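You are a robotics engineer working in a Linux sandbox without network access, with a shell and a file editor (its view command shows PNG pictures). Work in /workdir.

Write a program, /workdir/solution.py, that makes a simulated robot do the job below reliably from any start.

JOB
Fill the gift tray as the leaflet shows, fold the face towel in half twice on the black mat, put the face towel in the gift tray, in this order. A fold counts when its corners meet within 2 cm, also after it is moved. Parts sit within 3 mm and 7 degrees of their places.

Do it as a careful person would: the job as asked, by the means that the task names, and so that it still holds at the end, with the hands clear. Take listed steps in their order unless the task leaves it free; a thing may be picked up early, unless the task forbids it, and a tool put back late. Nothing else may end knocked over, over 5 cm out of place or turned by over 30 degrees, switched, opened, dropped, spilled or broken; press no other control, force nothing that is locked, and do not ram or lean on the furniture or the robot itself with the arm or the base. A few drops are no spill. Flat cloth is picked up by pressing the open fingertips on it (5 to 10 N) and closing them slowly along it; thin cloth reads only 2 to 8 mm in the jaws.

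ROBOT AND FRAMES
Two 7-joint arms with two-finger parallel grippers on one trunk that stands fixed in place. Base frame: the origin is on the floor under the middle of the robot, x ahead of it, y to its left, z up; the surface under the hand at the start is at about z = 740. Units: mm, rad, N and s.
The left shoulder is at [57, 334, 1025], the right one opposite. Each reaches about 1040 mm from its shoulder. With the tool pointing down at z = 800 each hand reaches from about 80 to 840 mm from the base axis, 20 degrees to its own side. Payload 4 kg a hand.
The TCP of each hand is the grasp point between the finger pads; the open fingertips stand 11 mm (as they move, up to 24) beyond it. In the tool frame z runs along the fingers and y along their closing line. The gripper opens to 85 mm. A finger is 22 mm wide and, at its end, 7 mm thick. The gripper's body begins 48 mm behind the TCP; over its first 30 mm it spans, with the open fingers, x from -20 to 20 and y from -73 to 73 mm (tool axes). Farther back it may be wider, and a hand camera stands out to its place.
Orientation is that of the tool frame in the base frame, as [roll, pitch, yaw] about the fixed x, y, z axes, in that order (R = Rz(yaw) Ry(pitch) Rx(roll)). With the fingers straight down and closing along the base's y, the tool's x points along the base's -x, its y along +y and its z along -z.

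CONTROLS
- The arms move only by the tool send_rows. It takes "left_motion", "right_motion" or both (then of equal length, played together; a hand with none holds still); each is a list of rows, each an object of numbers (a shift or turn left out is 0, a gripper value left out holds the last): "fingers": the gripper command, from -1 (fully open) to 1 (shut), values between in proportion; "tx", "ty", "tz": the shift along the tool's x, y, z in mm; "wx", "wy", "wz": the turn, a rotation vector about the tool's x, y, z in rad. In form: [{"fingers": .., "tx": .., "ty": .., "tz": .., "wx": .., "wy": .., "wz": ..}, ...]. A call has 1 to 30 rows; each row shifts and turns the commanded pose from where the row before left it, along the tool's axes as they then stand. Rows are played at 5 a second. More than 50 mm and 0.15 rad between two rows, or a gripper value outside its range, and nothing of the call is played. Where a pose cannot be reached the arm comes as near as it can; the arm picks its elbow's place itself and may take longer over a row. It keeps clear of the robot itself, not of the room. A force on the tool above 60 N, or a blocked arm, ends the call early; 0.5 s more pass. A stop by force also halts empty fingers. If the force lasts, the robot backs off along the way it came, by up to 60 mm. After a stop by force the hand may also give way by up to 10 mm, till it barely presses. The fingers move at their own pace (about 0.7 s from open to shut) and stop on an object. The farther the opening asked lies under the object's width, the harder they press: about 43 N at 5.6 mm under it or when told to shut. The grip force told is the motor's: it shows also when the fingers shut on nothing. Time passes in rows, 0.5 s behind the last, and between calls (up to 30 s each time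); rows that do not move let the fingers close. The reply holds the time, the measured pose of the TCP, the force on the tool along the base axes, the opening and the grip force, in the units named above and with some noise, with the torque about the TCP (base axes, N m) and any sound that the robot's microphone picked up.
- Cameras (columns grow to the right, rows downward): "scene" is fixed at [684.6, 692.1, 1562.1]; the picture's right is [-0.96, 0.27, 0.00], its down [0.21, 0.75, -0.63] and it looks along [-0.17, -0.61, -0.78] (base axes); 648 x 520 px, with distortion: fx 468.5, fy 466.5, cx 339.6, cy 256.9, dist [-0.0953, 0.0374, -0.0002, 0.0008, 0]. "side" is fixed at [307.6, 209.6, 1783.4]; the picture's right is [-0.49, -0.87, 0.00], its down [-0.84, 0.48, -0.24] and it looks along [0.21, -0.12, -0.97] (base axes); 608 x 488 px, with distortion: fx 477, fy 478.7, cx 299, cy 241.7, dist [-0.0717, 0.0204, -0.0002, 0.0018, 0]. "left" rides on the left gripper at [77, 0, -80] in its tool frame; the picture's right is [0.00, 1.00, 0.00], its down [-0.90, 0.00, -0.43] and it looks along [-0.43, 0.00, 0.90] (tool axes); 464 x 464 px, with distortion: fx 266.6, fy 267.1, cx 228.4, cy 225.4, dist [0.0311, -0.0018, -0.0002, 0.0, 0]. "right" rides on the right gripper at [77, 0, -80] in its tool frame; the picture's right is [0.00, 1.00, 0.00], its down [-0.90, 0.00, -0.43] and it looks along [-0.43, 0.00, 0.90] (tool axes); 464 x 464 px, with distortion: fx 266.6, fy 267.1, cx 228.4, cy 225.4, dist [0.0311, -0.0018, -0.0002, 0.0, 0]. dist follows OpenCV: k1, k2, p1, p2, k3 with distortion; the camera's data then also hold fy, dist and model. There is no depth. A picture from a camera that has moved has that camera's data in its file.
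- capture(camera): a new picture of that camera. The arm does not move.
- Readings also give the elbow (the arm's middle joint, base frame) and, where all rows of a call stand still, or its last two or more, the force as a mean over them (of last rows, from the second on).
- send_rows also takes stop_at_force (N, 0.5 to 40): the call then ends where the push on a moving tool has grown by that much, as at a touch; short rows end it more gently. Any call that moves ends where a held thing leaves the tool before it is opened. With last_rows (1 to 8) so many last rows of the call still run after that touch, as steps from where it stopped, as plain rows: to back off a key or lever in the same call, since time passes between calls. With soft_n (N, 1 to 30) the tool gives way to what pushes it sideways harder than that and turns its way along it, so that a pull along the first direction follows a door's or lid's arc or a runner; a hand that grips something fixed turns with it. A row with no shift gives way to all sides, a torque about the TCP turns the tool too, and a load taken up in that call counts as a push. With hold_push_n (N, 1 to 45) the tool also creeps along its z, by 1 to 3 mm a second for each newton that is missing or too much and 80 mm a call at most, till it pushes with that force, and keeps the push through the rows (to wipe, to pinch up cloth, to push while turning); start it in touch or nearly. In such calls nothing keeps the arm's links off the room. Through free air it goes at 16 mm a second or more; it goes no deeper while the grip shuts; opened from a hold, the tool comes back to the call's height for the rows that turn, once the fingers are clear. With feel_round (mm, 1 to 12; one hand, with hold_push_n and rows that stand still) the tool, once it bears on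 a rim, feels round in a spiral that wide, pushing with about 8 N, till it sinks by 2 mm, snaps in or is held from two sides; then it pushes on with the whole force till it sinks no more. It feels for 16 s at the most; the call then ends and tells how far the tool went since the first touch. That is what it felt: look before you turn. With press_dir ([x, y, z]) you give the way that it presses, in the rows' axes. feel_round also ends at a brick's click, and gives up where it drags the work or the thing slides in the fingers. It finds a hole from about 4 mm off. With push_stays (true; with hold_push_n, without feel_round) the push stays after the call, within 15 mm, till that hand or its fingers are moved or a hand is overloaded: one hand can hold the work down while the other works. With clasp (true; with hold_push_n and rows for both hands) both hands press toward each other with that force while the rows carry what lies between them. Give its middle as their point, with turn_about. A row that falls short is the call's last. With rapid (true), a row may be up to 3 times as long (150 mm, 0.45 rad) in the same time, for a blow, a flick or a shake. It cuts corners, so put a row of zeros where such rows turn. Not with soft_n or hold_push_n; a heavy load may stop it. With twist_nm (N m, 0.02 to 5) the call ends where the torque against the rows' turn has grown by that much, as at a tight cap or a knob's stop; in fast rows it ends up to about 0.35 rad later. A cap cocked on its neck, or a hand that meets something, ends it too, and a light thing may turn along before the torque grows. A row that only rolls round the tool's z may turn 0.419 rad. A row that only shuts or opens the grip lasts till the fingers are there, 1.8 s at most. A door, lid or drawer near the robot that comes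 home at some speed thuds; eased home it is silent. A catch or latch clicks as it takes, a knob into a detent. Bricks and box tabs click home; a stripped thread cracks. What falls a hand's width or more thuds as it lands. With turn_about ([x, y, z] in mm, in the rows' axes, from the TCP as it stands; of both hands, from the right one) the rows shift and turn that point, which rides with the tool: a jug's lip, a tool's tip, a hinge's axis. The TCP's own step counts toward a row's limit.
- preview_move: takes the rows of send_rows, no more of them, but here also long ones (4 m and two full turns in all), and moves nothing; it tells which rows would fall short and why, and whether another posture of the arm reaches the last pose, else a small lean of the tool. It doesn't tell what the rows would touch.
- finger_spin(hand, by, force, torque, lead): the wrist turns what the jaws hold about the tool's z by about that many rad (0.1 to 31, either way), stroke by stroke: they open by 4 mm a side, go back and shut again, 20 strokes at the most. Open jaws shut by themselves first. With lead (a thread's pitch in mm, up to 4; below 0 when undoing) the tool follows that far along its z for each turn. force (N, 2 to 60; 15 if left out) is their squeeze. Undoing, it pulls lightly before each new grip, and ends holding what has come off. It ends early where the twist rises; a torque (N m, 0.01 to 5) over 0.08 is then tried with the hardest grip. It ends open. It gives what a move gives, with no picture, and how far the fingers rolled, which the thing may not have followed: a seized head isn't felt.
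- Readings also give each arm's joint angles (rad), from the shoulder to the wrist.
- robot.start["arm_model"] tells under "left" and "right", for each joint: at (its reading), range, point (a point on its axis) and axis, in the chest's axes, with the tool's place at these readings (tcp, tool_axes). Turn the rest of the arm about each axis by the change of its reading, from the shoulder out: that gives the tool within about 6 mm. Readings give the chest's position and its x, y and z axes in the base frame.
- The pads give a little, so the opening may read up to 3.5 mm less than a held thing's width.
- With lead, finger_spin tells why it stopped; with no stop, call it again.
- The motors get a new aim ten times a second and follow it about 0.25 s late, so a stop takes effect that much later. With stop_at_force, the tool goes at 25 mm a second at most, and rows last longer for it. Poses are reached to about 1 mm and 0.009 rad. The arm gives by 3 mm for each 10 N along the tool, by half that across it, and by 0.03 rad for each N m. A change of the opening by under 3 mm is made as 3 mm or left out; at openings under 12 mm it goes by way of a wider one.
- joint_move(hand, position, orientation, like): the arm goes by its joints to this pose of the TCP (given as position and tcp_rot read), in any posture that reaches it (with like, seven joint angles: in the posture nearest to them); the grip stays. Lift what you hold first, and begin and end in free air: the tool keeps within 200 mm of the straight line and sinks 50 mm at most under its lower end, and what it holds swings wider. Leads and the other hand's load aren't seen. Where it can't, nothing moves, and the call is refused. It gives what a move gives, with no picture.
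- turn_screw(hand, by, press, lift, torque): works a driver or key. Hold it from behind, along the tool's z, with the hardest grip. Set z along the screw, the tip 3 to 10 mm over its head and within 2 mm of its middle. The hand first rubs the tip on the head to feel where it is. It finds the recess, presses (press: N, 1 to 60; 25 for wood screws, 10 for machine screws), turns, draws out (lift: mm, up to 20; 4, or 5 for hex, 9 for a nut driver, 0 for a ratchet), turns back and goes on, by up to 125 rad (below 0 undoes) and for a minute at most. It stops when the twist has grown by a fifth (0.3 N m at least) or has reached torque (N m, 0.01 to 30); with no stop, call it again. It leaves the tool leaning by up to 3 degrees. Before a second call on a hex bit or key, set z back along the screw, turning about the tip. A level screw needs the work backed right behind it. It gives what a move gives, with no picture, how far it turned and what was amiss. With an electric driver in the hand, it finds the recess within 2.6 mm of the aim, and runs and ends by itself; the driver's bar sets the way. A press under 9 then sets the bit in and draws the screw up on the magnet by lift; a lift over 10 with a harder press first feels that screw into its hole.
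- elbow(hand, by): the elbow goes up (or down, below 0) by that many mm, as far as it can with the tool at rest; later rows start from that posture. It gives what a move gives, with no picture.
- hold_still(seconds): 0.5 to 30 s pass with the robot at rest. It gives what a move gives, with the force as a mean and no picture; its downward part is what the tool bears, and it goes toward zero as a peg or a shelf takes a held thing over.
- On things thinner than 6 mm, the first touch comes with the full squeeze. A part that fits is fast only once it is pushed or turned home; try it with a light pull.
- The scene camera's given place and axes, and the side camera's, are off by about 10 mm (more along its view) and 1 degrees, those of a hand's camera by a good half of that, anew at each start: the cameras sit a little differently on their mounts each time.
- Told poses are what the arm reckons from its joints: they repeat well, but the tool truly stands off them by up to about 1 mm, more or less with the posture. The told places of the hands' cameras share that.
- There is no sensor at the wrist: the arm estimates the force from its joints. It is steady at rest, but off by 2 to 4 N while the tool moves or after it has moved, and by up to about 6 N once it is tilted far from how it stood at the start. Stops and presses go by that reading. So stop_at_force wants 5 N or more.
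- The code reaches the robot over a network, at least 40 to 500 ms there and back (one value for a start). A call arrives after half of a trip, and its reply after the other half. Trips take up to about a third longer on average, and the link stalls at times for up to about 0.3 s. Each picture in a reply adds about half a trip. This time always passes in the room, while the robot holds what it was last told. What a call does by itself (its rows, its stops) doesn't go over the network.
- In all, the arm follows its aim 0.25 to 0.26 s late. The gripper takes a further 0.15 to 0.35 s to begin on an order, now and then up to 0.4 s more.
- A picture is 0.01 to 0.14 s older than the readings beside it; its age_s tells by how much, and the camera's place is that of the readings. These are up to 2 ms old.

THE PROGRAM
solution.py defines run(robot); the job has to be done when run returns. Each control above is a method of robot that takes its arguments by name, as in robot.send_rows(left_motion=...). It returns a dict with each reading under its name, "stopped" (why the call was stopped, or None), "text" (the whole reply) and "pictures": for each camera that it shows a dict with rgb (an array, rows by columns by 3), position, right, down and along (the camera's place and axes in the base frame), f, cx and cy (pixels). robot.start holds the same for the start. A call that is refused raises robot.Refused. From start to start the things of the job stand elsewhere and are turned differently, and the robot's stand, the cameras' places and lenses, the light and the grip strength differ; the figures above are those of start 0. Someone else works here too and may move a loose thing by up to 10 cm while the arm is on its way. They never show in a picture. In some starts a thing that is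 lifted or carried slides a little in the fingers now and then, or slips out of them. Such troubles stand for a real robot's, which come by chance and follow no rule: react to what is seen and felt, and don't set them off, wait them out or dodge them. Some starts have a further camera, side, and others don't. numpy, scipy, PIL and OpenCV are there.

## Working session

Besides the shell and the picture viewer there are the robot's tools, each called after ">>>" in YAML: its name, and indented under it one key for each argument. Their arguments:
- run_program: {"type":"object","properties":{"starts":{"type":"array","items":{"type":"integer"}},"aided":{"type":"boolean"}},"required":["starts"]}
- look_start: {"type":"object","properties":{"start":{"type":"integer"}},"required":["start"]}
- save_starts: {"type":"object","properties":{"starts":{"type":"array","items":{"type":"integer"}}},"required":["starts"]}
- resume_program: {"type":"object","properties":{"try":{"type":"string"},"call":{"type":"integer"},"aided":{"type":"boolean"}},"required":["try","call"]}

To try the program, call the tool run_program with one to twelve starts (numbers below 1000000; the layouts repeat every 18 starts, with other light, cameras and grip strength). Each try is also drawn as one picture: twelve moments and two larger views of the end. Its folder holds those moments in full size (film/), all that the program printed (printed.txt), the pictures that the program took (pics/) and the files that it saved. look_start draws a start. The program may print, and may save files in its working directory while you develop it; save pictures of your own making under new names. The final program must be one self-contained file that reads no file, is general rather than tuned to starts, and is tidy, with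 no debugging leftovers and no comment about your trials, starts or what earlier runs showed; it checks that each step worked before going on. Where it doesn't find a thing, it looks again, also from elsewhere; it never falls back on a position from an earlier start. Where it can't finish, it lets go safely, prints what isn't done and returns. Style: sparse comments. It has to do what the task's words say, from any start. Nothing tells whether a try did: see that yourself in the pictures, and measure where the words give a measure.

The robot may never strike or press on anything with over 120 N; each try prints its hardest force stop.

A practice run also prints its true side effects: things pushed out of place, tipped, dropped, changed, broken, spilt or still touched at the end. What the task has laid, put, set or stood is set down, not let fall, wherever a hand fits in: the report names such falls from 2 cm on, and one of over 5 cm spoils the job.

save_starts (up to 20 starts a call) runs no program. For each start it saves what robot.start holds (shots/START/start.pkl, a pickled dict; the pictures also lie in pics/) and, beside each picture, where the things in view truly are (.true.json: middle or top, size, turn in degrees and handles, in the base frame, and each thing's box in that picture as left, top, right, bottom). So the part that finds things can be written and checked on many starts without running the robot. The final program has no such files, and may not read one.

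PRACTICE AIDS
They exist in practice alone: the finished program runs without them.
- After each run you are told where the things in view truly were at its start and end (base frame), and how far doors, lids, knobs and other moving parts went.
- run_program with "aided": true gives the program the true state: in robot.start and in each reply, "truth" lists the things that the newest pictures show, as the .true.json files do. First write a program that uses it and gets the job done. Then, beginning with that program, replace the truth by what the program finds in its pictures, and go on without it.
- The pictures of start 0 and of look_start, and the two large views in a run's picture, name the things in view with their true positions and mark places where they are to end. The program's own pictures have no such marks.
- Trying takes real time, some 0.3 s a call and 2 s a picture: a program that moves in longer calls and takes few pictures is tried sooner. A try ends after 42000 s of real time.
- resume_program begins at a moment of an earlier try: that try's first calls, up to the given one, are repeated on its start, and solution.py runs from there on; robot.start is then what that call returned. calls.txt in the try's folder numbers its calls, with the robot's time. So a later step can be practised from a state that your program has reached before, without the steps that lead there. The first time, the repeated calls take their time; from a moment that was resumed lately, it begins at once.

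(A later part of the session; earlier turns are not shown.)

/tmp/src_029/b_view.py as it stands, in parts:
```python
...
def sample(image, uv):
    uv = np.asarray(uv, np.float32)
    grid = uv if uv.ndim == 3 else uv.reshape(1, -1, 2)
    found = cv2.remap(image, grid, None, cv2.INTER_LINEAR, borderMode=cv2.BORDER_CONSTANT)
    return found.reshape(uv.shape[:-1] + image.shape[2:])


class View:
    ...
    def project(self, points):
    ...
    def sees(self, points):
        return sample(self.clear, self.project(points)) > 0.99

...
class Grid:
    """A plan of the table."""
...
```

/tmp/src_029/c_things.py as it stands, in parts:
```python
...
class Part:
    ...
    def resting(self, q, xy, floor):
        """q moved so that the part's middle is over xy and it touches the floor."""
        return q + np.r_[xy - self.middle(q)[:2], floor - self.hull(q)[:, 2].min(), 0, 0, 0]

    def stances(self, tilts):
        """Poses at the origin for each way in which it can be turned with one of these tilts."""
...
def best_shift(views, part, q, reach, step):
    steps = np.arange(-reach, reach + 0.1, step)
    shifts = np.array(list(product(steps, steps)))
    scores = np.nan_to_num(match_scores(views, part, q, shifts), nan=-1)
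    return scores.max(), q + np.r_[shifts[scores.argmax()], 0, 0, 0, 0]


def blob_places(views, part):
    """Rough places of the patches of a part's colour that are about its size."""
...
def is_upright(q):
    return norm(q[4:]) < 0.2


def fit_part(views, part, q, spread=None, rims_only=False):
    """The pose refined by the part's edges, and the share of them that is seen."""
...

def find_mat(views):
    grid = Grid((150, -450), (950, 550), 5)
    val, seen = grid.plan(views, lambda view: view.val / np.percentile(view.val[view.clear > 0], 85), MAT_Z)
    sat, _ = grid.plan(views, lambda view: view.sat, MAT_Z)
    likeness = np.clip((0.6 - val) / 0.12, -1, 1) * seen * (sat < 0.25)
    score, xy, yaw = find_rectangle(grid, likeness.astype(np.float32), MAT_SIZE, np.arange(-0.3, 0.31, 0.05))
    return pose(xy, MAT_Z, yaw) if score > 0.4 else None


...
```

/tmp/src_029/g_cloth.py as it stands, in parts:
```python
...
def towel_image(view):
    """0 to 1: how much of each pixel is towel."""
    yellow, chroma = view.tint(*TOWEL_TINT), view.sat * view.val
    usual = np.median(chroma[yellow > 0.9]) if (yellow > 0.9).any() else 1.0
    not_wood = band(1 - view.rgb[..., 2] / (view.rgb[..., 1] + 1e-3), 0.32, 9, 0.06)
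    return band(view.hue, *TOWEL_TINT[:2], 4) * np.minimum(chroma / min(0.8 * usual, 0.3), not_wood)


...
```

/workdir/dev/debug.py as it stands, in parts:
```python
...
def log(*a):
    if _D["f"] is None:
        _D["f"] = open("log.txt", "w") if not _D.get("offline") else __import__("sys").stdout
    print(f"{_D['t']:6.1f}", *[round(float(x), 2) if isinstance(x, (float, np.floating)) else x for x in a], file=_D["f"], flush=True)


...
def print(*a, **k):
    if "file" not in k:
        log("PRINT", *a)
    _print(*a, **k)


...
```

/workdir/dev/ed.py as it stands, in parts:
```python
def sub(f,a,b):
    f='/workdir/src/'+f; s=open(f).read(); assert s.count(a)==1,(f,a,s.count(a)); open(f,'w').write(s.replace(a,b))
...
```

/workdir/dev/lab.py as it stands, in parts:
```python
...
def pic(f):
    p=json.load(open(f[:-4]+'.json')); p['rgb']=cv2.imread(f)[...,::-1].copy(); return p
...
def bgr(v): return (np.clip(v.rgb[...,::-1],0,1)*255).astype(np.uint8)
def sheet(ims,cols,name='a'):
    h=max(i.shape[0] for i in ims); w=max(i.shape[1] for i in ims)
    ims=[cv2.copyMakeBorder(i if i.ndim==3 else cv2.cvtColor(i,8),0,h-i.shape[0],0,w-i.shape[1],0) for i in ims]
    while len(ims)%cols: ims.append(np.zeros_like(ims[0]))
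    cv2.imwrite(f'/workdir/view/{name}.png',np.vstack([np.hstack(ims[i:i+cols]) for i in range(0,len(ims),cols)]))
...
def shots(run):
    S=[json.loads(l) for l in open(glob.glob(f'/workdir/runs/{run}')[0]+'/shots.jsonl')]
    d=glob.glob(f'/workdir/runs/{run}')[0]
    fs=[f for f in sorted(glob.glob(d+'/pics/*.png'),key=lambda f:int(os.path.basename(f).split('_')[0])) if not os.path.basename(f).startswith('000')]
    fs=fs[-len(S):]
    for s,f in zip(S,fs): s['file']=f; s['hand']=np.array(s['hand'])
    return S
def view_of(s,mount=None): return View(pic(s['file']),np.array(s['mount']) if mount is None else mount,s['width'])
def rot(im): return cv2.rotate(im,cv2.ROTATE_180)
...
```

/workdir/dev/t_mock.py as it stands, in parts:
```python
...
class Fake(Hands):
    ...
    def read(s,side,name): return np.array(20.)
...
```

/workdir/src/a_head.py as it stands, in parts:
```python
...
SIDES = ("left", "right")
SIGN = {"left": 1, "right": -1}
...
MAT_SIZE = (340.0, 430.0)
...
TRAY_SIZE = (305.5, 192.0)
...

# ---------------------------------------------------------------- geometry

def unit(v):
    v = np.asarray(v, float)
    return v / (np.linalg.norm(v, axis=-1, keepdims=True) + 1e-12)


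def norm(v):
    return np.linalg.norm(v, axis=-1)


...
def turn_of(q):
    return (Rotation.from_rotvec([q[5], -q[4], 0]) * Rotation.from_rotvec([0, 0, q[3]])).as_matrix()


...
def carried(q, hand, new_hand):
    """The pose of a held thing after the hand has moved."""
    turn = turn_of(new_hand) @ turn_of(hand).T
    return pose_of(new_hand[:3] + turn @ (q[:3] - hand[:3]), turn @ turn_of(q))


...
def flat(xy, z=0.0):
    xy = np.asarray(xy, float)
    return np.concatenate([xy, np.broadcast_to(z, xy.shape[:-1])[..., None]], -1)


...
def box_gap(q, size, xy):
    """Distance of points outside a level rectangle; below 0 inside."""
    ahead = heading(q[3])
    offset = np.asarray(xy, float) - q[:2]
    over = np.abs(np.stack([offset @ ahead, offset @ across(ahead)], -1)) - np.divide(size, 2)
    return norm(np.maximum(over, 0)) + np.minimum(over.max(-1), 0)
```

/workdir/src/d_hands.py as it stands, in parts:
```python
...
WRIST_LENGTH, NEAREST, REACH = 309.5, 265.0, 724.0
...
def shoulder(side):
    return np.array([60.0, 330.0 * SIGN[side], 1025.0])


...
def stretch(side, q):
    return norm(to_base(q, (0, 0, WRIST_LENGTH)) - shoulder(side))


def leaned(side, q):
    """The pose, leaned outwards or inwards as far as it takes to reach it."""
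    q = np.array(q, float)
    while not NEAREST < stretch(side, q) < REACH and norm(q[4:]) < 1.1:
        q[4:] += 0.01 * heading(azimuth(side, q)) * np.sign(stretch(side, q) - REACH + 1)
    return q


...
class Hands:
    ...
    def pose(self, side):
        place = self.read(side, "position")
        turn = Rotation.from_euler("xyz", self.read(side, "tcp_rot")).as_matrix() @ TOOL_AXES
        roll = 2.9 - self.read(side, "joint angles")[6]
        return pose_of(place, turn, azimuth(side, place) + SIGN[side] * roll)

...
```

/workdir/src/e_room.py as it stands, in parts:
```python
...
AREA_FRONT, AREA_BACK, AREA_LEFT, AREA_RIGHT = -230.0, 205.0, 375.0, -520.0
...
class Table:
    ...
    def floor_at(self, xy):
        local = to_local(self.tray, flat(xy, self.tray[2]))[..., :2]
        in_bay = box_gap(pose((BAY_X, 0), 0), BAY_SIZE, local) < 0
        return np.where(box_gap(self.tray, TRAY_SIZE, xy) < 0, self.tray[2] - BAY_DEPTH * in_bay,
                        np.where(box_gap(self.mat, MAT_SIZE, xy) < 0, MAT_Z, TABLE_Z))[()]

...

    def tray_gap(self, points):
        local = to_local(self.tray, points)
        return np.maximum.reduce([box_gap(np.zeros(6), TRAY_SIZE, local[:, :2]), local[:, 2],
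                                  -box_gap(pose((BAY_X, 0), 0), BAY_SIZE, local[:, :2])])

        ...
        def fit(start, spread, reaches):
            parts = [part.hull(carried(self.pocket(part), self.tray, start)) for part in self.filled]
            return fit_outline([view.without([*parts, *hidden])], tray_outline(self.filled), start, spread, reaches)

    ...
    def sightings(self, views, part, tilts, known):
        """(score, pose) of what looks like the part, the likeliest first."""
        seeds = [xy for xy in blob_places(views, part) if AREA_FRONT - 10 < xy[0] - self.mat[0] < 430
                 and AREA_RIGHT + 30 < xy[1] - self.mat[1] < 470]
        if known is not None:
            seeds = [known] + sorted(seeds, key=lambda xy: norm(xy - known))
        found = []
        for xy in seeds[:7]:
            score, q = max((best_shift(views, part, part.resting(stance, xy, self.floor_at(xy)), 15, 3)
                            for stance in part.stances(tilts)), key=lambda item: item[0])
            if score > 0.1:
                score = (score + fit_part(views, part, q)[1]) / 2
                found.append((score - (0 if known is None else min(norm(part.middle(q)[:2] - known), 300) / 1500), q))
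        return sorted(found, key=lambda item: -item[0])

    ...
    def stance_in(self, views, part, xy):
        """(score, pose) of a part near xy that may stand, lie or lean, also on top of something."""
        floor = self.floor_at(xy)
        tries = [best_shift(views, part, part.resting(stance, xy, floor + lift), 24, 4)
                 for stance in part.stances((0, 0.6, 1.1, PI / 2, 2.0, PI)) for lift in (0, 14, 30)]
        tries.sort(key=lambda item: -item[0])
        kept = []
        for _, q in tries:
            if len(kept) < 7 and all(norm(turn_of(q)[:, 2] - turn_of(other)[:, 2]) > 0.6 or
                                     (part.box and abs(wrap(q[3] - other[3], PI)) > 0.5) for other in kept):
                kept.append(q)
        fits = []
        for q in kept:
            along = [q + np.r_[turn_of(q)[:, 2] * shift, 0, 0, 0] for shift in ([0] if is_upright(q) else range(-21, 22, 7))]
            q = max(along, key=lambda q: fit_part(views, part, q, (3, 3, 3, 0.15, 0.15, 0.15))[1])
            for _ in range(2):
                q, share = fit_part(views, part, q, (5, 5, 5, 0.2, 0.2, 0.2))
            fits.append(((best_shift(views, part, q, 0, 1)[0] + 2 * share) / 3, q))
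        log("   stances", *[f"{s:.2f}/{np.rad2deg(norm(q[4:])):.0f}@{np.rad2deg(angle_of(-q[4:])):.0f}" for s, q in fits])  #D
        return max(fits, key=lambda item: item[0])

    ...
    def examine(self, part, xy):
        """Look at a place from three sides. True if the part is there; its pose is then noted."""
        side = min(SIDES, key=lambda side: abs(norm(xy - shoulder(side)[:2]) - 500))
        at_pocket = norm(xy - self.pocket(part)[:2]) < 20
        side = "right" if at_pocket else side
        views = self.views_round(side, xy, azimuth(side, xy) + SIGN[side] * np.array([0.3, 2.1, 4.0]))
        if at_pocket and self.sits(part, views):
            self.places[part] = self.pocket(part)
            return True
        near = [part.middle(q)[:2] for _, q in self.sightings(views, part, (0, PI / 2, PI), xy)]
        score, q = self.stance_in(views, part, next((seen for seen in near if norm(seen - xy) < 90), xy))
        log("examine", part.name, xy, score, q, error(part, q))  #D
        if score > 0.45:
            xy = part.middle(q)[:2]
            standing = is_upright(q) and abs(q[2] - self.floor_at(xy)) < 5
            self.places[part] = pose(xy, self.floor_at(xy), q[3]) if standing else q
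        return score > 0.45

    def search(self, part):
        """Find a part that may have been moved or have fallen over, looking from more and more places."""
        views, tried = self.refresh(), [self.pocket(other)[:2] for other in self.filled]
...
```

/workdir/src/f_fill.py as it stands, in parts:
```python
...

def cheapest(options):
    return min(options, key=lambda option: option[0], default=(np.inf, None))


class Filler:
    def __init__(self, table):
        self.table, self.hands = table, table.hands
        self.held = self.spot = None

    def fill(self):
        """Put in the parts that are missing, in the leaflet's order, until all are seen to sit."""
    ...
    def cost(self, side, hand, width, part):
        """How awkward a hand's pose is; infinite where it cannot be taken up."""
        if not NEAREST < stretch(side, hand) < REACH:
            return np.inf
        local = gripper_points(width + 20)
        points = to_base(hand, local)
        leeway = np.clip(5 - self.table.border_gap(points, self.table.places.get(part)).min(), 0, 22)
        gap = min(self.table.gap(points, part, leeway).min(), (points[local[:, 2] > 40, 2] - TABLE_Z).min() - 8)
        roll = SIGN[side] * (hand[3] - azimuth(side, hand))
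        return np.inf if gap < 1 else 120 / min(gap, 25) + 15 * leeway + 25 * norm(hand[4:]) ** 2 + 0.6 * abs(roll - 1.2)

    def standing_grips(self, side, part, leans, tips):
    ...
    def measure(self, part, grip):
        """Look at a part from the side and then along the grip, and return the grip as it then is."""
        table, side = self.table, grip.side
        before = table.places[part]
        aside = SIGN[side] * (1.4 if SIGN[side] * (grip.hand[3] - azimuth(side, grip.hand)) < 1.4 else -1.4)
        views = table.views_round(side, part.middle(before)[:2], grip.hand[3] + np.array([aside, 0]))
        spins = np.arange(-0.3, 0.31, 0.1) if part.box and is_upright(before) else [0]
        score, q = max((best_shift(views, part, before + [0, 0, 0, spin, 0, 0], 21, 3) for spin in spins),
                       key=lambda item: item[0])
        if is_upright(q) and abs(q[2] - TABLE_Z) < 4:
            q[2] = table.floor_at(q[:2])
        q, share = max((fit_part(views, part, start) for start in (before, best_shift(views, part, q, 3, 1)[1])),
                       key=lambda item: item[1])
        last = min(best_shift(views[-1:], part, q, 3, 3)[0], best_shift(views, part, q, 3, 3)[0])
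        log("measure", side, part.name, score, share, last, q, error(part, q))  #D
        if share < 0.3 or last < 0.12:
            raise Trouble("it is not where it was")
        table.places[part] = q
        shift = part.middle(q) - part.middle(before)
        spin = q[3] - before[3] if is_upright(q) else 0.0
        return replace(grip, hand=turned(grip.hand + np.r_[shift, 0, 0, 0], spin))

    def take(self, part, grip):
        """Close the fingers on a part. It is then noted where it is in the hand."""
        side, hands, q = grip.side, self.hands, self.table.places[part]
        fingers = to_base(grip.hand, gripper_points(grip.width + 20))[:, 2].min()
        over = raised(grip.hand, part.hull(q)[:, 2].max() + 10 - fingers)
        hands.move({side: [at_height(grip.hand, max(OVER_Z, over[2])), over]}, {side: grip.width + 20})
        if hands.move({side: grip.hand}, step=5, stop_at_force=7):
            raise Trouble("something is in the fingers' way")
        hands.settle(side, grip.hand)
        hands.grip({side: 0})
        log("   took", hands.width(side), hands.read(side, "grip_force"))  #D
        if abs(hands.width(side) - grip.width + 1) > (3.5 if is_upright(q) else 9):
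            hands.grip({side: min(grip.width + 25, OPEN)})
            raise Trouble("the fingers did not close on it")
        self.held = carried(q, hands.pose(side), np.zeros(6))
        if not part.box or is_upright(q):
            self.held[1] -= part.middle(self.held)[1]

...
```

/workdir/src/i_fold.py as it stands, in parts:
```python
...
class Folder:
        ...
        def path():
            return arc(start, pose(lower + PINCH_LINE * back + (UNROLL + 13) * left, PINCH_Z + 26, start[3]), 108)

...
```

```bash
cd /workdir && cat dev/ed.py && python - <<'EOF'
exec(open('/workdir/dev/ed.py').read())
sub('c_things.py','''def find_mat(views):''','''def rated_fit(views, part, q):
    """(score, pose) of a part that may be turned in any way, fitted from q."""
    for _ in range(2):
        q, share = fit_part(views, part, q, (5, 5, 5, 0.2, 0.2, 0.2))
    return (best_shift(views, part, q, 0, 1)[0] + 2 * share) / 3, q


def nudges(part, q):
    """Poses near q: slid along the part, lifted, and turned about its middle."""
    middle, axis = np.r_[part.middle(q), 0, 0, 0], turn_of(q)[:, 2]
    for sense in (1, -1):
        for change in (np.r_[8 * axis, 0, 0, 0], (0, 0, 5, 0, 0, 0), (0, 0, 0, 0.2, 0, 0),
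                       np.r_[0, 0, 0, 0, 0.25 * unit(axis[:2])]):
            yield carried(q, middle, middle + np.multiply(change, sense))


def find_mat(views):''')
sub('e_room.py','''            for _ in range(2):
                q, share = fit_part(views, part, q, (5, 5, 5, 0.2, 0.2, 0.2))
            fits.append(((best_shift(views, part, q, 0, 1)[0] + 2 * share) / 3, q))
''','''            fits.append(rated_fit(views, part, q))
        for score, q in sorted(fits, key=lambda fit: -fit[0])[:2]:
            for _ in range(3):
                if score > 0.25 and likeliest(fits)[0] < 0.6:
                    score, q = likeliest([(score, q)] + [rated_fit(views, part, near) for near in nudges(part, q)])
                    fits.append((score, q))
''')
sub('e_room.py','''        return max(fits, key=lambda item: item[0])''','''        return likeliest(fits)''')
sub('e_room.py','''            score, q = max((best_shift(views, part, part.resting(stance, xy, self.floor_at(xy)), 15, 3)
                            for stance in part.stances(tilts)), key=lambda item: item[0])''','''            score, q = likeliest(best_shift(views, part, part.resting(stance, xy, self.floor_at(xy)), 15, 3)
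                                 for stance in part.stances(tilts))''')
sub('f_fill.py','''        score, q = max((best_shift(views, part, before + [0, 0, 0, spin, 0, 0], 21, 3) for spin in spins),
                       key=lambda item: item[0])''','''        score, q = likeliest(best_shift(views, part, before + [0, 0, 0, spin, 0, 0], 21, 3) for spin in spins)''')
sub('a_head.py','''

# ---------------------------------------------------------------- geometry''','''

def likeliest(options):
    return max(options, key=lambda option: option[0])


def cheapest(options):
    return min(options, key=lambda option: option[0], default=(np.inf, None))


# ---------------------------------------------------------------- geometry''')
sub('f_fill.py','''def cheapest(options):
    return min(options, key=lambda option: option[0], default=(np.inf, None))


''','')
EOF
python dev/t_st.py 030_start27 "t>400 and (xy[1]>-300 or t<720)" | grep -v stances
```

```text
def sub(f,a,b):
    f='/workdir/src/'+f; s=open(f).read(); assert s.count(a)==1,(f,a,s.count(a)); open(f,'w').write(s.replace(a,b))
def span(f,a,b,new):
    """replace from marker a up to (not including) marker b; b=None: to the end"""
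    f='/workdir/src/'+f; s=open(f).read(); assert s.count(a)==1,(f,a,s.count(a)); i=s.index(a); j=len(s) if b is None else s.index(b,i+1)
    open(f,'w').write(s[:i]+new+s[j:])
/030_start27 445.4 roll-on perfume 0.62 err [-0.6  0.4  0.9] tilt 66 tilt 67 9.1s
/030_start27 483.4 roll-on perfume 0.69 err [-0.5 -0.3  1.1] tilt 66 tilt 65 14.8s
/030_start27 526.9 roll-on perfume 0.22 err [  84.6 -323.8    3.5] tilt 66 tilt 33 7.9s
/030_start27 553.6 roll-on perfume 0.46 err [  97.2 -339.1    2.5] tilt 66 tilt 7 14.6s
/030_start27 593.3 roll-on perfume 0.64 err [-0.5 -0.   0.9] tilt 66 tilt 65 10.0s
/030_start27 629.3 roll-on perfume 0.23 err [  94.5 -341.9   -9.8] tilt 66 tilt 64 8.5s
/030_start27 657.2 roll-on perfume 0.48 err [  98.8 -338.2    8.8] tilt 66 tilt 4 11.0s
/030_start27 685.0 roll-on perfume 0.5 err [  99.1 -338.4    9.3] tilt 66 tilt 4 11.3s
/030_start27 712.8 roll-on perfume 0.48 err [  97.9 -333.7   10.1] tilt 66 tilt 6 15.8s
/030_start27 752.7 roll-on perfume 0.61 err [ 1.1 -1.8 -2. ] tilt 66 tilt 74 8.8s
/030_start27 797.2 roll-on perfume 0.66 err [-0.6 -0.2  0.9] tilt 66 tilt 66 11.3s
/030_start27 973.9 roll-on perfume 0.68 err [-0.6 -0.4  0.6] tilt 66 tilt 66 10.2s
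/030_start27 1017.6 roll-on perfume 0.42 err [-1.9 15.  -9.2] tilt 66 tilt 99 15.2s
/030_start27 1147.5 roll-on perfume 0.6 err [ 1.2 -2.2 -1.7] tilt 66 tilt 74 14.1s
/030_start27 1209.3 roll-on perfume 0.63 err [-0.7 -0.2  0.6] tilt 66 tilt 66 11.3s
/030_start27 1285.2 roll-on perfume 0.66 err [-0.5 -0.4  1.5] tilt 0 tilt 1 7.3s
```

```bash
cd /workdir && python - <<'EOF'
exec(open('/workdir/dev/ed.py').read())
sub('d_hands.py','''def leaned(side, q):''','''def is_handy(side, place):
    """Whether an arm can work at a place without crossing the other."""
    return SIGN[side] * place[1] > -230


def leaned(side, q):''')
sub('e_room.py','''    def tray_gap(self, points):''','''    def in_area(self, xy):
        x, y = xy - self.mat[:2]
        return AREA_FRONT - 10 < x < 430 and AREA_RIGHT + 20 < y < 470

    def tray_gap(self, points):''')
sub('e_room.py','''        seeds = [xy for xy in blob_places(views, part) if AREA_FRONT - 10 < xy[0] - self.mat[0] < 430
                 and AREA_RIGHT + 30 < xy[1] - self.mat[1] < 470]
''','''        seeds = [xy for xy in blob_places(views, part) if self.in_area(xy)]
''')
sub('e_room.py','''        side = min(SIDES, key=lambda side: abs(norm(xy - shoulder(side)[:2]) - 500))
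''','''        side = cheapest((abs(norm(xy - shoulder(side)[:2]) - 500), side) for side in SIDES if is_handy(side, xy))[1]
''')
sub('e_room.py','''        if score > 0.45:
            xy = part.middle(q)[:2]
            standing = is_upright(q) and abs(q[2] - self.floor_at(xy)) < 5
            self.places[part] = pose(xy, self.floor_at(xy), q[3]) if standing else q
        return score > 0.45
''','''        xy = part.middle(q)[:2]
        if score < 0.47 or not self.in_area(xy):
            return False
        standing = is_upright(q) and abs(q[2] - self.floor_at(xy)) < 5
        self.places[part] = pose(xy, self.floor_at(xy), q[3]) if standing else q
        return True
''')
sub('f_fill.py','''        if not NEAREST < stretch(side, hand) < REACH:
            return np.inf
''','''        if not (is_handy(side, hand) and NEAREST < stretch(side, hand) < REACH):
            return np.inf
''')
sub('f_fill.py','''        return np.inf if gap < 1 else 120 / min(gap, 25) + 15 * leeway + 25 * norm(hand[4:]) ** 2 + 0.6 * abs(roll - 1.2)
''','''        if gap < 1:
            return np.inf
        again = sum(grip.side == side and norm(grip.hand[:3] - hand[:3]) < 25 and abs(grip.hand[3] - hand[3]) < 0.5
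                    for grip in self.failed[-4:])
        return 120 / min(gap, 25) + 15 * leeway + 25 * norm(hand[4:]) ** 2 + 0.6 * abs(roll - 1.2) + 8 * again
''')
sub('f_fill.py','''        self.held = self.spot = None
''','''        self.held = self.spot = None
        self.failed = []    # the grips tried since a part was last taken
''')
sub('f_fill.py','''        before = table.places[part]
        aside =''','''        before = table.places[part]
        self.failed.append(grip)
        aside =''')
sub('f_fill.py','''        self.held = carried(q, hands.pose(side), np.zeros(6))
''','''        self.held, self.failed = carried(q, hands.pose(side), np.zeros(6)), []
''')
EOF
sed -n '/def cost(self, side, hand/,/^    def standing/p' src/f_fill.py; grep -v "^ *[0-9.]* tray\|spot\|sighting\|stances" runs/030_start34/log.txt | cut -c1-230 | awk '$1>200' | sed -n 1,75p
```

```text
    def cost(self, side, hand, width, part):
        """How awkward a hand's pose is; infinite where it cannot be taken up."""
        if not (is_handy(side, hand) and NEAREST < stretch(side, hand) < REACH):
            return np.inf
        local = gripper_points(width + 20)
        points = to_base(hand, local)
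        leeway = np.clip(5 - self.table.border_gap(points, self.table.places.get(part)).min(), 0, 22)
        gap = min(self.table.gap(points, part, leeway).min(), (points[local[:, 2] > 40, 2] - TABLE_Z).min() - 8)
        roll = SIGN[side] * (hand[3] - azimuth(side, hand))
        if gap < 1:
            return np.inf
        again = sum(grip.side == side and norm(grip.hand[:3] - hand[:3]) < 25 and abs(grip.hand[3] - hand[3]) < 0.5
                    for grip in self.failed[-4:])
        return 120 / min(gap, 25) + 15 * leeway + 25 * norm(hand[4:]) ** 2 + 0.6 * abs(roll - 1.2) + 8 * again

    def standing_grips(self, side, part, leans, tips):
 200.2    sits 0.52 0.0 err [ 0.1 -0.2 -0.5] tilt 1
 209.4 relay wrapped soap 7.39 ('right', array([458.58, 260.13, 783.78,   0.  ,   0.1 ,   0.  ]), 0.0)
 224.5 measure right wrapped soap 0.96 0.74 0.98 [457.92 258.28 740.     0.05  -0.    -0.  ] err [-0.1 -1.7 -0. ] tilt 0 dyaw -0.3
 235.9    took 20.0 26.9
 242.3    down [-0.87 -0.07 -0.08 -0.    0.    0.  ]
 252.7 measure right wrapped soap 0.99 0.68 0.99 [482.25 -43.32 742.     0.03  -0.    -0.  ] err [-0.7 -1.3 -0. ] tilt 0 dyaw -1.2
 263.0    took 50.0 26.8
 268.7    held err [-0.1  0.2 -0.2] tilt 1 dyaw -0.8
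 274.8    in [ 0.32 -0.41 18.08 -0.01 -0.    0.  ] [ 0.6  0.9 -2.4]
 276.6    held err [-0.2 -0.1  0.5] tilt 1 dyaw -0.8
 285.4    in [-0.02 -0.71 17.98  0.   -0.   -0.  ] [ 0.8  1.6 -2.2]
 291.2 STOP stopped in row 5 (right hand): it sank and bears again, or is held from two sides; the commanded pose is now the measured one
 292.9    in [-1.52  2.39  0.28  0.   -0.   -0.01] [-0.3  0.  -2.2]
 297.3    sits 0.85 0.0 err [ 0.9 -0.5  0. ] tilt 1 dyaw -0.4
 306.4 relay roll-on perfume 6.33 ('left', array([761.11, 290.81, 785.18,   1.57,  -0.  ,  -0.  ]), 0.0)
 317.2 measure left roll-on perfume 0.39 0.39 0.39 [761.22 290.55 740.    -0.     0.     0.  ] err [ 3.2  0.5 -0.3] tilt 0
 329.7    took 21.6 27.1
 337.0    down [ 0.53 -0.37 -0.48  0.    0.   -0.  ]
 352.4 measure right roll-on perfume 0.7 0.67 0.71 [483.18 -44.51 742.     0.01  -0.    -0.  ] err [ 0.2 -1.5 -0.2] tilt 0
 361.8    took 22.0 26.7
 370.2    held err [ 0.1 -0.6 -0.5] tilt 1
 380.0    in [ 0.1   0.26  0.06  0.    0.   -0.  ] [ 0.2 -1.4 -2. ]
 383.7    sits 0.94 0.44 err [ 0.5 -0.5 -0.5] tilt 1
 392.9 relay serum bottle 4.85 ('left', array([513.81, 301.7 , 791.29,   1.05,  -0.  ,  -0.  ]), 0.0)
 406.2 measure left serum bottle 0.75 0.33 0.76 [509.15 304.79 740.    -0.     0.     0.  ] err [-1.9  0.8 -1. ] tilt 0
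 415.3    took 27.6 26.9
 421.8    down [ 0.23 -0.27  0.61  0.   -0.   -0.  ]
 436.9 measure right serum bottle 0.83 0.54 0.83 [482.5  -44.06 742.     0.01  -0.    -0.  ] err [-0.5 -1.1 -1. ] tilt 0
 449.4    took 27.6 27.3
 457.8    held err [ 0.4 -0.4 -1. ] tilt 1
 466.2    in [ 0.04 -0.21  0.48 -0.    0.    0.  ] [ 0.   1.  -1.5]
 470.8    sits 0.49 0.27 err [ 0.5 -0.9 -1.6] tilt 1
 486.1    sits 0.69 0.0 err [-0.4 -0.8 -0.8] tilt 1
 486.1    sits 0.96 0.0 err [-0.4 -1.4 -0.5] tilt 1
 486.1    sits 0.64 0.0 err [-0.1 -1.1  0. ] tilt 1 dyaw -0.3
 486.1    sits 0.86 0.0 err [-0.5 -0.4 -0.5] tilt 1
 486.1    sits 0.71 0.0 err [-0.2 -0.7 -1.6] tilt 1
 497.3 overview 29402.88 [[484, -16], [681, 106], [583, 265], [386, 143]] [<589,259 @-112 f2.9>, <403,155 @-23 f3.4>, <549,25 @93 f12.8>, <616,178 @168 f14.3>, <419,89 @52 f15.7>] TRUE [[455,99,745],[545,30,748],[590,261,744],[420
 502.3 corner left <589,259 @-112 f2.9> <590,263 @-115 f1.8> nearest C off [-0.  2.] z 744.0
 512.0    pinch left [583.3 239.3 769. ] [-0. -0.] 769.5 w 4.8 27.4 gap 81.56
 527.4 tail [506.71  61.6 ] 118.44 <509,61 @109 f11.9> TRUE [[511,61,748],[646,230,745],[452,355,942],[446,284,743]] open 0.38 top 955.0 sides [216,303,211,232]
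 532.4 corner right <509,61 @109 f11.9> <499,50 @92 f5.3> nearest A off [-12. -11.] z 748.0
 547.6    pinch right [502.   74.4 773.7] [0. 0.] 771.8 w 7.6 12.8 gap 127.65
 555.2 diagonal 381.3 [-1.1 -1.  -2.2] [ 0.   1.4 -4.7] TRUE [[538,-51,992],[617,63,831],[529,348,986],[527,213,799]] open 0.28 top 1009.0 sides [213,336,231,327]
 577.5 overview 53182.72 [[501, -46], [721, -50], [729, 353], [509, 357]] [<503,216 @-14 f1.5>, <554,57 @14 f1.8>, <712,354 @-107 f6.7>] TRUE [[688,-52,759],[555,60,747],[709,358,746],[504,217,745]] open 0.59 top 776.0 sides [174,
 577.5    side <503,216 @-14 f1.5> <691,-68 @90 f0.0> 10.4 0.99
 577.5    side <712,354 @-107 f6.7> <554,57 @14 f1.8> 14.31 0.14
 582.4 corner left <503,216 @-14 f1.5> <501,220 @-14 f1.2> nearest D off [-3.  3.] z 745.0
 592.9    pinch left [524.3 209.  769.1] [0. 0.] 769.7 w 4.4 27.0 gap 110.07
 600.3 edge 310.6 [-1.1 -4.  -2.5] [ 0.3  3.3 -4.6] TRUE [[675,-30,1032],[662,-53,847],[662,294,797],[674,302,1025]] open 0.16 top 1050.0 sides [187,351,228,332]
 622.0 overview 86676.48 [[430, -61], [689, -63], [692, 295], [433, 298]] [<686,296 @-134 f1.5>, <673,-63 @129 f2.0>, <437,-57 @50 f2.4>, <467,292 @-21 f8.8>, <452,296 @-96 f37.1>] TRUE [[446,-48,746],[671,-59,745],[688,297,743],[
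 622.0    flat? [<437,-57 @50 f2.4>, <673,-63 @129 f2.0>, <686,296 @-134 f1.5>, <452,296 @-96 f37.1>] [-13.91   9.55 -15.54   3.3 ] 0.99 [-13.89 -11.04]
 622.0    side <686,296 @-134 f1.5> <673,-63 @129 f2.0> 9.55 0.98
 622.0    side <467,292 @-21 f8.8> <437,-57 @50 f2.4> 0.3 0.42
 626.3 corner left <686,296 @-134 f1.5> None nearest C off [-2. -1.] z 743.0
 626.3 PRINT face towel: the towel's corner is not where it was
 630.8 overview 83287.04 [[430, -59], [687, -63], [692, 295], [435, 299]] [<686,296 @-133 f1.4>, <436,-58 @49 f2.3>, <672,-65 @126 f2.6>, <502,296 @-56 f8.4>, <478,272 @-28 f11.6>] TRUE [[446,-48,746],[671,-59,745],[688,297,743],[
 630.8    flat? [<436,-58 @49 f2.3>, <672,-65 @126 f2.6>, <686,296 @-133 f1.4>, <455,295 @-111 f247.9>] [-14.22  11.33 -19.35   3.09] 0.95 [-13.57 -11.87]
 630.8    side <686,296 @-133 f1.4> <672,-65 @126 f2.6> 11.33 0.98
 630.8    side <502,296 @-56 f8.4> <436,-58 @49 f2.3> 9.64 0.34
 630.8    side <478,272 @-28 f11.6> <436,-58 @49 f2.3> 17.75 0.4
 635.0 corner left <686,296 @-133 f1.4> None nearest C off [-2. -1.] z 743.0
 635.0 PRINT face towel: the towel's corner is not where it was
 639.4 overview 63429.12 [[433, -57], [681, -66], [695, 293], [447, 303]] [<439,-57 @53 f2.4>, <671,-63 @127 f2.5>, <685,294 @-136 f2.6>, <529,273 @-13 f9.5>, <531,176 @-47 f14.0>] TRUE [[446,-48,746],[671,-59,745],[688,297,743],[
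 639.4    side <685,294 @-136 f2.6> <671,-63 @127 f2.5> 7.22 0.99
 639.4    side <529,273 @-13 f9.5> <439,-57 @53 f2.4> 8.2 0.25
 639.4    side <529,273 @-13 f9.5> <671,-63 @127 f2.5> 15.15 0.04
 643.5 corner left <685,294 @-136 f2.6> None nearest C off [-3. -3.] z 743.0
 643.5 PRINT face towel: the towel's corner is not where it was
 647.9 overview 87741.44 [[430, -60], [689, -63], [693, 296], [434, 299]] [<685,297 @-133 f1.1>, <439,296 @-50 f1.3>, <437,-58 @49 f2.6>, <674,-64 @130 f2.7>] TRUE [[446,-48,746],[671,-59,745],[688,297,743],[433,297,743]] open 0.9
 647.9    flat? [<437,-58 @49 f2.6>, <674,-64 @130 f2.7>, <685,297 @-133 f1.1>, <439,296 @-50 f1.3>] [-12.66  10.52  -3.38   4.52] 1.0 [-17.2  -11.23]
 652.5 PRINT face towel: it is not to be seen
 656.9 overview 72433.92 [[430, -57], [685, -63], [694, 294], [439, 300]] [<685,295 @-133 f1.8>, <438,-57 @51 f2.7>, <672,-65 @128 f3.3>, <509,294 @-37 f7.1>, <466,132 @-150 f12.9>] TRUE [[446,-48,746],[671,-59,745],[688,297,743],
 656.9    side <685,295 @-133 f1.8> <672,-65 @128 f3.3> 10.35 0.98
 656.9    side <509,294 @-37 f7.1> <438,-57 @51 f2.7> 7.77 0.33
```

```bash
cd /workdir && cat > dev/t_seg.py <<'EOF'
exec(open('/workdir/dev/lab.py').read())
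S=shots(sys.argv[1]); ims=[]
for t in map(float,sys.argv[2:]):
    s=min((s for s in S if s['side']!='scene'),key=lambda s:abs(s['t']-t)); v=view_of(s)
    raw=cv2.imread(s['file']); m=towel_image(v)
    sel=(v.sat>0.3)&(v.hue>25)&(v.hue<90)&(v.clear>0)
    print(s['t'],s['side'],'hue',np.percentile(v.hue[sel],[5,25,50,75,95]),'sat',np.percentile(v.sat[sel],[5,50,95]),'val',np.percentile(v.val[sel],[5,50,95]),'gain',np.median(v.rgb[sel]/(raw[...,::-1][sel]/255+1e-4),0))
    ims+=[cv2.resize(rot(i),(310,310)) for i in (raw,bgr(v),(m*255).astype(np.uint8))]
sheet(ims,6)
EOF
python dev/t_seg.py 030_start34 622 626.3 630.8 639.4 647.9 652.5
```

```text
622.0 left hue [25.87 29.46 41.51 46.91 49.86] sat [0.32 0.57 0.67] val [0.52 1.05 1.06] gain [1.06 0.98 0.97]
626.3 left hue [37.4  39.96 40.95 41.8  42.96] sat [0.6  0.63 0.68] val [1.04 1.06 1.06] gain [1.06 0.97 0.97]
630.8 left hue [25.82 29.17 40.79 46.32 49.16] sat [0.31 0.57 0.67] val [0.51 1.05 1.06] gain [1.06 0.98 0.97]
639.4 left hue [25.76 28.29 38.13 40.84 43.08] sat [0.31 0.6  0.68] val [0.47 1.04 1.06] gain [1.06 0.98 0.97]
647.9 left hue [25.87 30.18 42.93 48.87 50.97] sat [0.32 0.56 0.66] val [0.53 1.05 1.06] gain [1.06 0.98 0.97]
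652.5 left hue [37.03 37.88 38.26 38.6  39.05] sat [0.62 0.65 0.69] val [0.97 1.03 1.05] gain [1.07 0.97 0.97]
```

View /workdir/view/a.png

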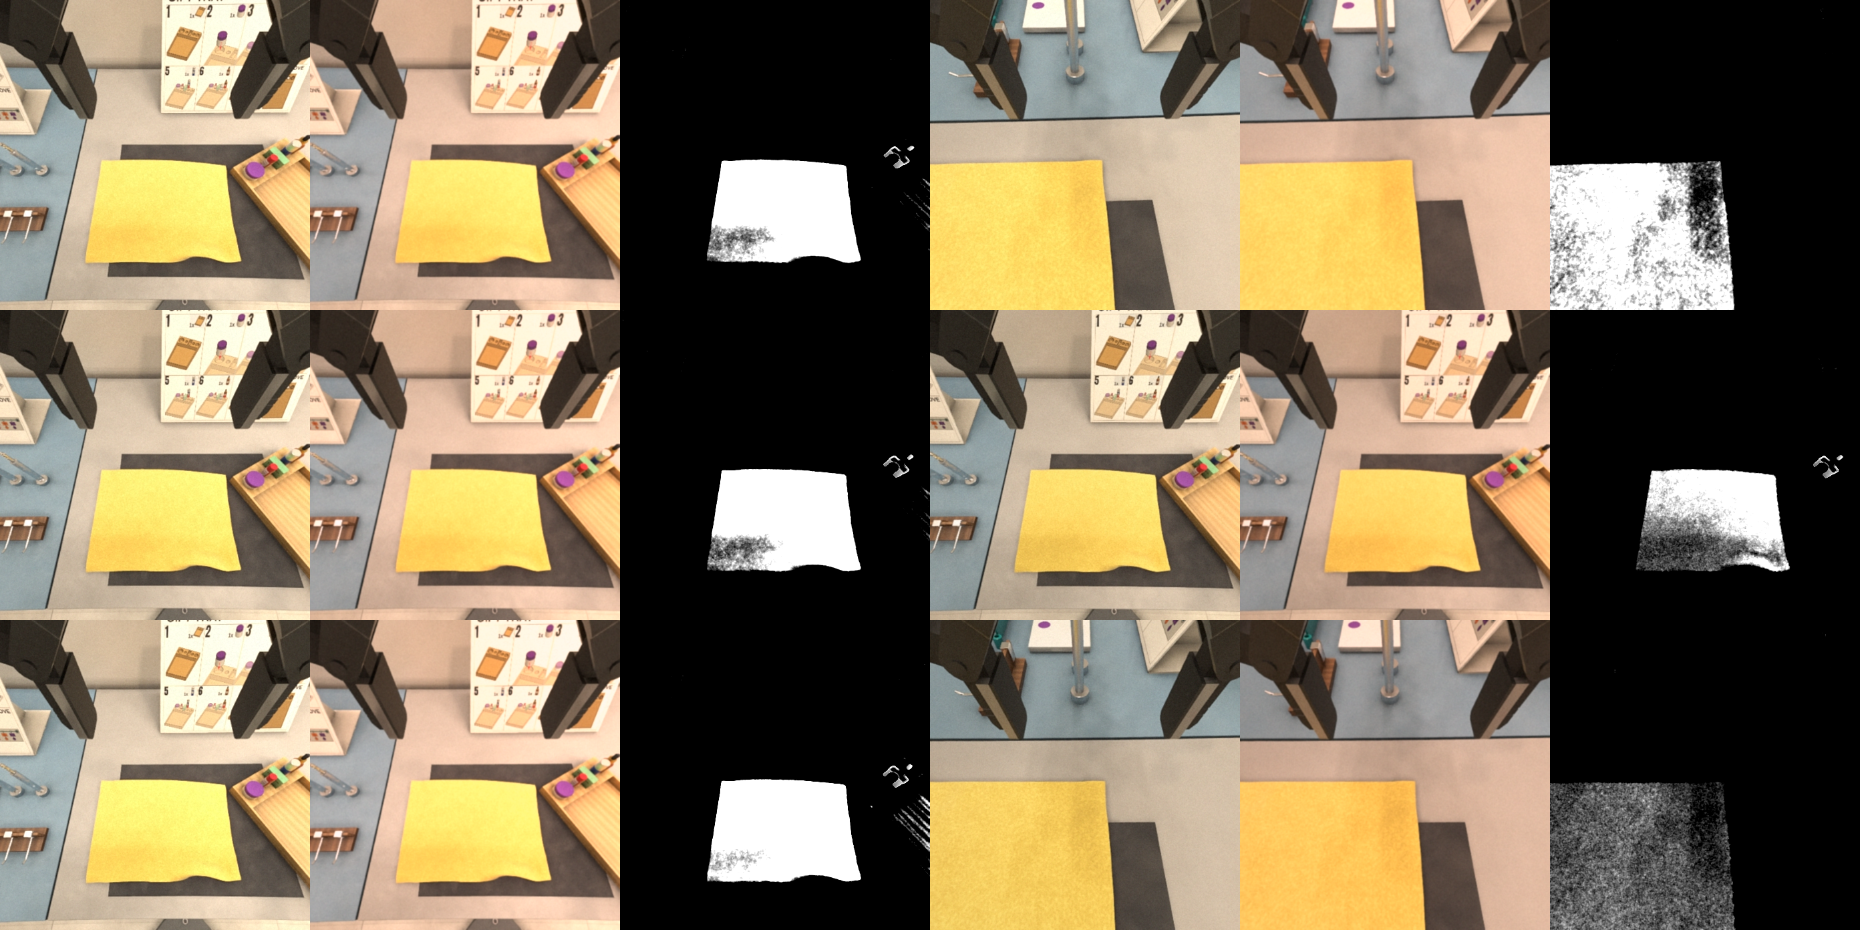

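```bash
cd /workdir && cat > dev/t_wb.py <<'EOF'
exec(open('/workdir/dev/lab.py').read())
import re
for d in sorted(glob.glob(f'/workdir/runs/{sys.argv[1]}_*')):
    S=[s for s in shots(os.path.basename(d)) if s['side']!='scene']
    cal=[l for l in open(d+'/log.txt') if 'calibrated' in l]
    m=re.findall(r'\[(.*?)\]',cal[-1]); mat,tray=(np.array(x.split(),float) for x in m[:2])
    G=Grid(mat[:2]-(230,400),mat[:2]+(200,330),8).xy.reshape(-1,2)
    out=d[-8:]
    for side in SIDES:
        rows=[]
        for s in [s for s in S if s['side']==side][::4]:
            v=view_of(s); raw=cv2.GaussianBlur(pic(s['file'])['rgb'].astype(np.float32)/255,(0,0),0.6)
            r=[]
            for P in (G[(box_gap(mat,MAT_SIZE,G)>10)&(box_gap(tray,TRAY_SIZE,G)>25)],G[(box_gap(mat,MAT_SIZE,G)<-5)&(box_gap(tray,TRAY_SIZE,G)>25)]):
                P=flat(P,741); c=sample(raw,v.project(P[v.sees(P)])) if v.sees(P).any() else np.zeros((0,3))
                c=c[(np.ptp(c,axis=1)<0.35*c.max(1))&(c.max(1)<0.97)] if len(c) else c
                r+=list(np.median(c[:,1:2]/c,0)[[0,2]])+[np.median(c.max(1))] if len(c)>30 else [np.nan]*3
            g=np.median(v.rgb.reshape(-1,3)/(raw.reshape(-1,3)+1e-6),0)
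            rows.append(r+[g[0]/g[1],g[2]/g[1]])
        rows=np.array(rows); f=lambda a:' '.join('%.2f'%x for x in a)
        out+=f" | {side[0]} table {f(np.nanmedian(rows,0)[:3])} sd {f(np.nanstd(rows,0)[:2])} mat {f(np.nanmedian(rows,0)[3:5])} now {f(np.nanmedian(rows,0)[6:])} sd {f(np.nanstd(rows,0)[6:])}"
    print(out)
EOF
python dev/t_wb.py 030; python dev/t_wb.py 029
```

```text
_start19 | l table 0.97 1.09 0.67 sd 0.00 0.00 mat 0.97 1.06 now 0.97 1.08 sd 0.00 0.01 | r table 1.01 1.05 0.61 sd 0.01 0.00 mat 1.02 1.02 now 1.01 1.05 sd 0.00 0.01
_start21 | l table 0.94 1.07 0.67 sd 0.00 0.00 mat 0.94 1.04 now 0.94 1.06 sd 0.00 0.01 | r table 1.02 1.03 0.64 sd 0.00 0.00 mat 1.03 1.00 now 1.02 1.03 sd 0.01 0.01
_start23 | l table 0.98 1.05 0.60 sd 0.00 0.00 mat 0.98 1.02 now 0.98 1.04 sd 0.00 0.01 | r table 0.95 1.07 0.67 sd 0.00 0.00 mat 0.95 1.04 now 0.95 1.07 sd 0.00 0.01
_start24 | l table 0.98 1.17 0.65 sd 0.00 0.00 mat 0.98 1.15 now 0.98 1.16 sd 0.00 0.01 | r table 0.98 1.03 0.60 sd 0.00 0.00 mat 0.98 1.00 now 0.98 1.03 sd 0.00 0.01
_start25 | l table 0.97 1.05 0.67 sd 0.00 0.00 mat 0.97 1.02 now 0.97 1.05 sd 0.00 0.01 | r table 0.99 1.02 0.66 sd 0.00 0.00 mat 1.00 0.98 now 0.99 1.01 sd 0.00 0.01
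_start26 | l table 1.01 1.04 0.65 sd 0.00 0.00 mat 1.02 1.01 now 1.01 1.04 sd 0.00 0.01 | r table 0.99 1.06 0.60 sd 0.00 0.00 mat 0.99 1.02 now 0.99 1.05 sd 0.00 0.01
_start27 | l table 1.07 0.95 0.70 sd 0.00 0.00 mat 1.08 0.90 now 1.07 0.94 sd 0.00 0.01 | r table 1.04 0.95 0.65 sd 0.00 0.01 mat 1.06 0.90 now 1.04 0.95 sd 0.01 0.01
_start29 | l table 0.98 1.05 0.69 sd 0.00 0.00 mat 0.98 1.02 now 0.98 1.04 sd 0.00 0.01 | r table 0.96 1.06 0.63 sd 0.00 0.00 mat 0.96 1.02 now 0.96 1.05 sd 0.00 0.01
_start30 | l table 0.98 1.02 0.71 sd 0.00 0.00 mat 0.98 0.98 now 0.98 1.02 sd 0.00 0.01 | r table 0.96 1.03 0.82 sd 0.00 0.00 mat 0.96 0.99 now 0.96 1.02 sd 0.00 0.01
_start33 | l table 1.03 1.03 0.73 sd 0.00 0.00 mat 1.04 1.00 now 1.03 1.03 sd 0.01 0.01 | r table 1.02 1.04 0.67 sd 0.00 0.00 mat 1.03 1.00 now 1.02 1.03 sd 0.01 0.01
_start34 | l table 0.91 1.14 0.81 sd 0.00 0.00 mat 0.90 1.12 now 1.09 0.99 sd 0.08 0.06 | r table 0.95 1.09 0.71 sd 0.00 0.00 mat 0.95 1.06 now 0.95 1.09 sd 0.00 0.01
_start35 | l table 0.94 1.05 0.66 sd 0.00 0.00 mat 0.94 1.02 now 0.94 1.05 sd 0.00 0.01 | r table 0.97 1.01 0.66 sd 0.00 0.00 mat 0.98 0.97 now 0.97 1.00 sd 0.00 0.02
9_start0 | l table 0.99 1.01 0.69 sd 0.00 0.00 mat 0.99 0.98 now 0.99 1.01 sd 0.00 0.01 | r table 0.98 1.01 0.66 sd 0.00 0.00 mat 0.98 0.97 now 0.98 1.00 sd 0.00 0.02
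9_start1 | l table 0.97 1.02 0.76 sd 0.00 0.00 mat 0.96 0.99 now 0.97 1.02 sd 0.00 0.01 | r table 0.96 1.04 0.83 sd 0.00 0.00 mat 0.96 1.01 now 0.96 1.04 sd 0.00 0.01
_start10 | l table 0.99 1.06 0.70 sd 0.00 0.00 mat 0.99 1.03 now 0.99 1.06 sd 0.00 0.01 | r table 0.96 1.07 0.71 sd 0.00 0.00 mat 0.96 1.04 now 0.96 1.06 sd 0.00 0.01
_start13 | l table 0.98 1.07 0.70 sd 0.00 0.00 mat 0.98 1.04 now 0.98 1.07 sd 0.00 0.01 | r table 1.00 1.03 0.71 sd 0.00 0.00 mat 1.01 1.00 now 1.00 1.03 sd 0.00 0.01
_start14 | l table 0.95 1.06 0.80 sd 0.00 0.00 mat 0.94 1.02 now 0.94 1.05 sd 0.00 0.01 | r table 0.96 1.09 0.73 sd 0.00 0.00 mat 0.95 1.06 now 0.96 1.08 sd 0.00 0.01
_start15 | l table 0.97 1.09 0.65 sd 0.00 0.00 mat 0.97 1.05 now 0.97 1.08 sd 0.00 0.01 | r table 0.97 1.07 0.63 sd 0.00 0.00 mat 0.97 1.04 now 0.97 1.07 sd 0.00 0.01
_start17 | l table 1.01 1.00 0.67 sd 0.00 0.00 mat 1.01 0.96 now 1.01 1.00 sd 0.00 0.01 | r table 1.02 1.00 0.65 sd 0.00 0.00 mat 1.03 0.95 now 1.02 0.99 sd 0.00 0.01
9_start2 | l table 0.96 1.06 0.84 sd 0.00 0.00 mat 0.95 1.04 now 0.95 1.06 sd 0.00 0.01 | r table 0.95 1.08 0.72 sd 0.00 0.00 mat 0.95 1.05 now 0.95 1.08 sd 0.04 0.03
9_start4 | l table 1.01 0.99 0.74 sd 0.00 0.00 mat 1.02 0.95 now 1.02 0.98 sd 0.00 0.01 | r table 0.95 1.03 0.59 sd 0.00 0.00 mat 0.95 0.98 now 0.95 1.02 sd 0.00 0.02
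9_start5 | l table 0.97 1.10 0.67 sd 0.00 0.00 mat 0.96 1.08 now 0.96 1.09 sd 0.00 0.01 | r table 1.06 1.00 0.78 sd 0.01 0.00 mat 1.08 0.96 now 1.06 1.00 sd 0.01 0.01
9_start7 | l table 0.93 1.11 0.80 sd 0.00 0.00 mat 0.92 1.08 now 0.93 1.10 sd 0.00 0.01 | r table 0.96 1.08 0.62 sd 0.00 0.00 mat 0.96 1.04 now 0.95 1.08 sd 0.00 0.01
9_start9 | l table 0.96 1.06 0.76 sd 0.00 0.00 mat 0.96 1.03 now 0.96 1.05 sd 0.00 0.01 | r table 0.98 1.04 0.67 sd 0.00 0.00 mat 0.98 1.01 now 0.98 1.04 sd 0.00 0.01
```

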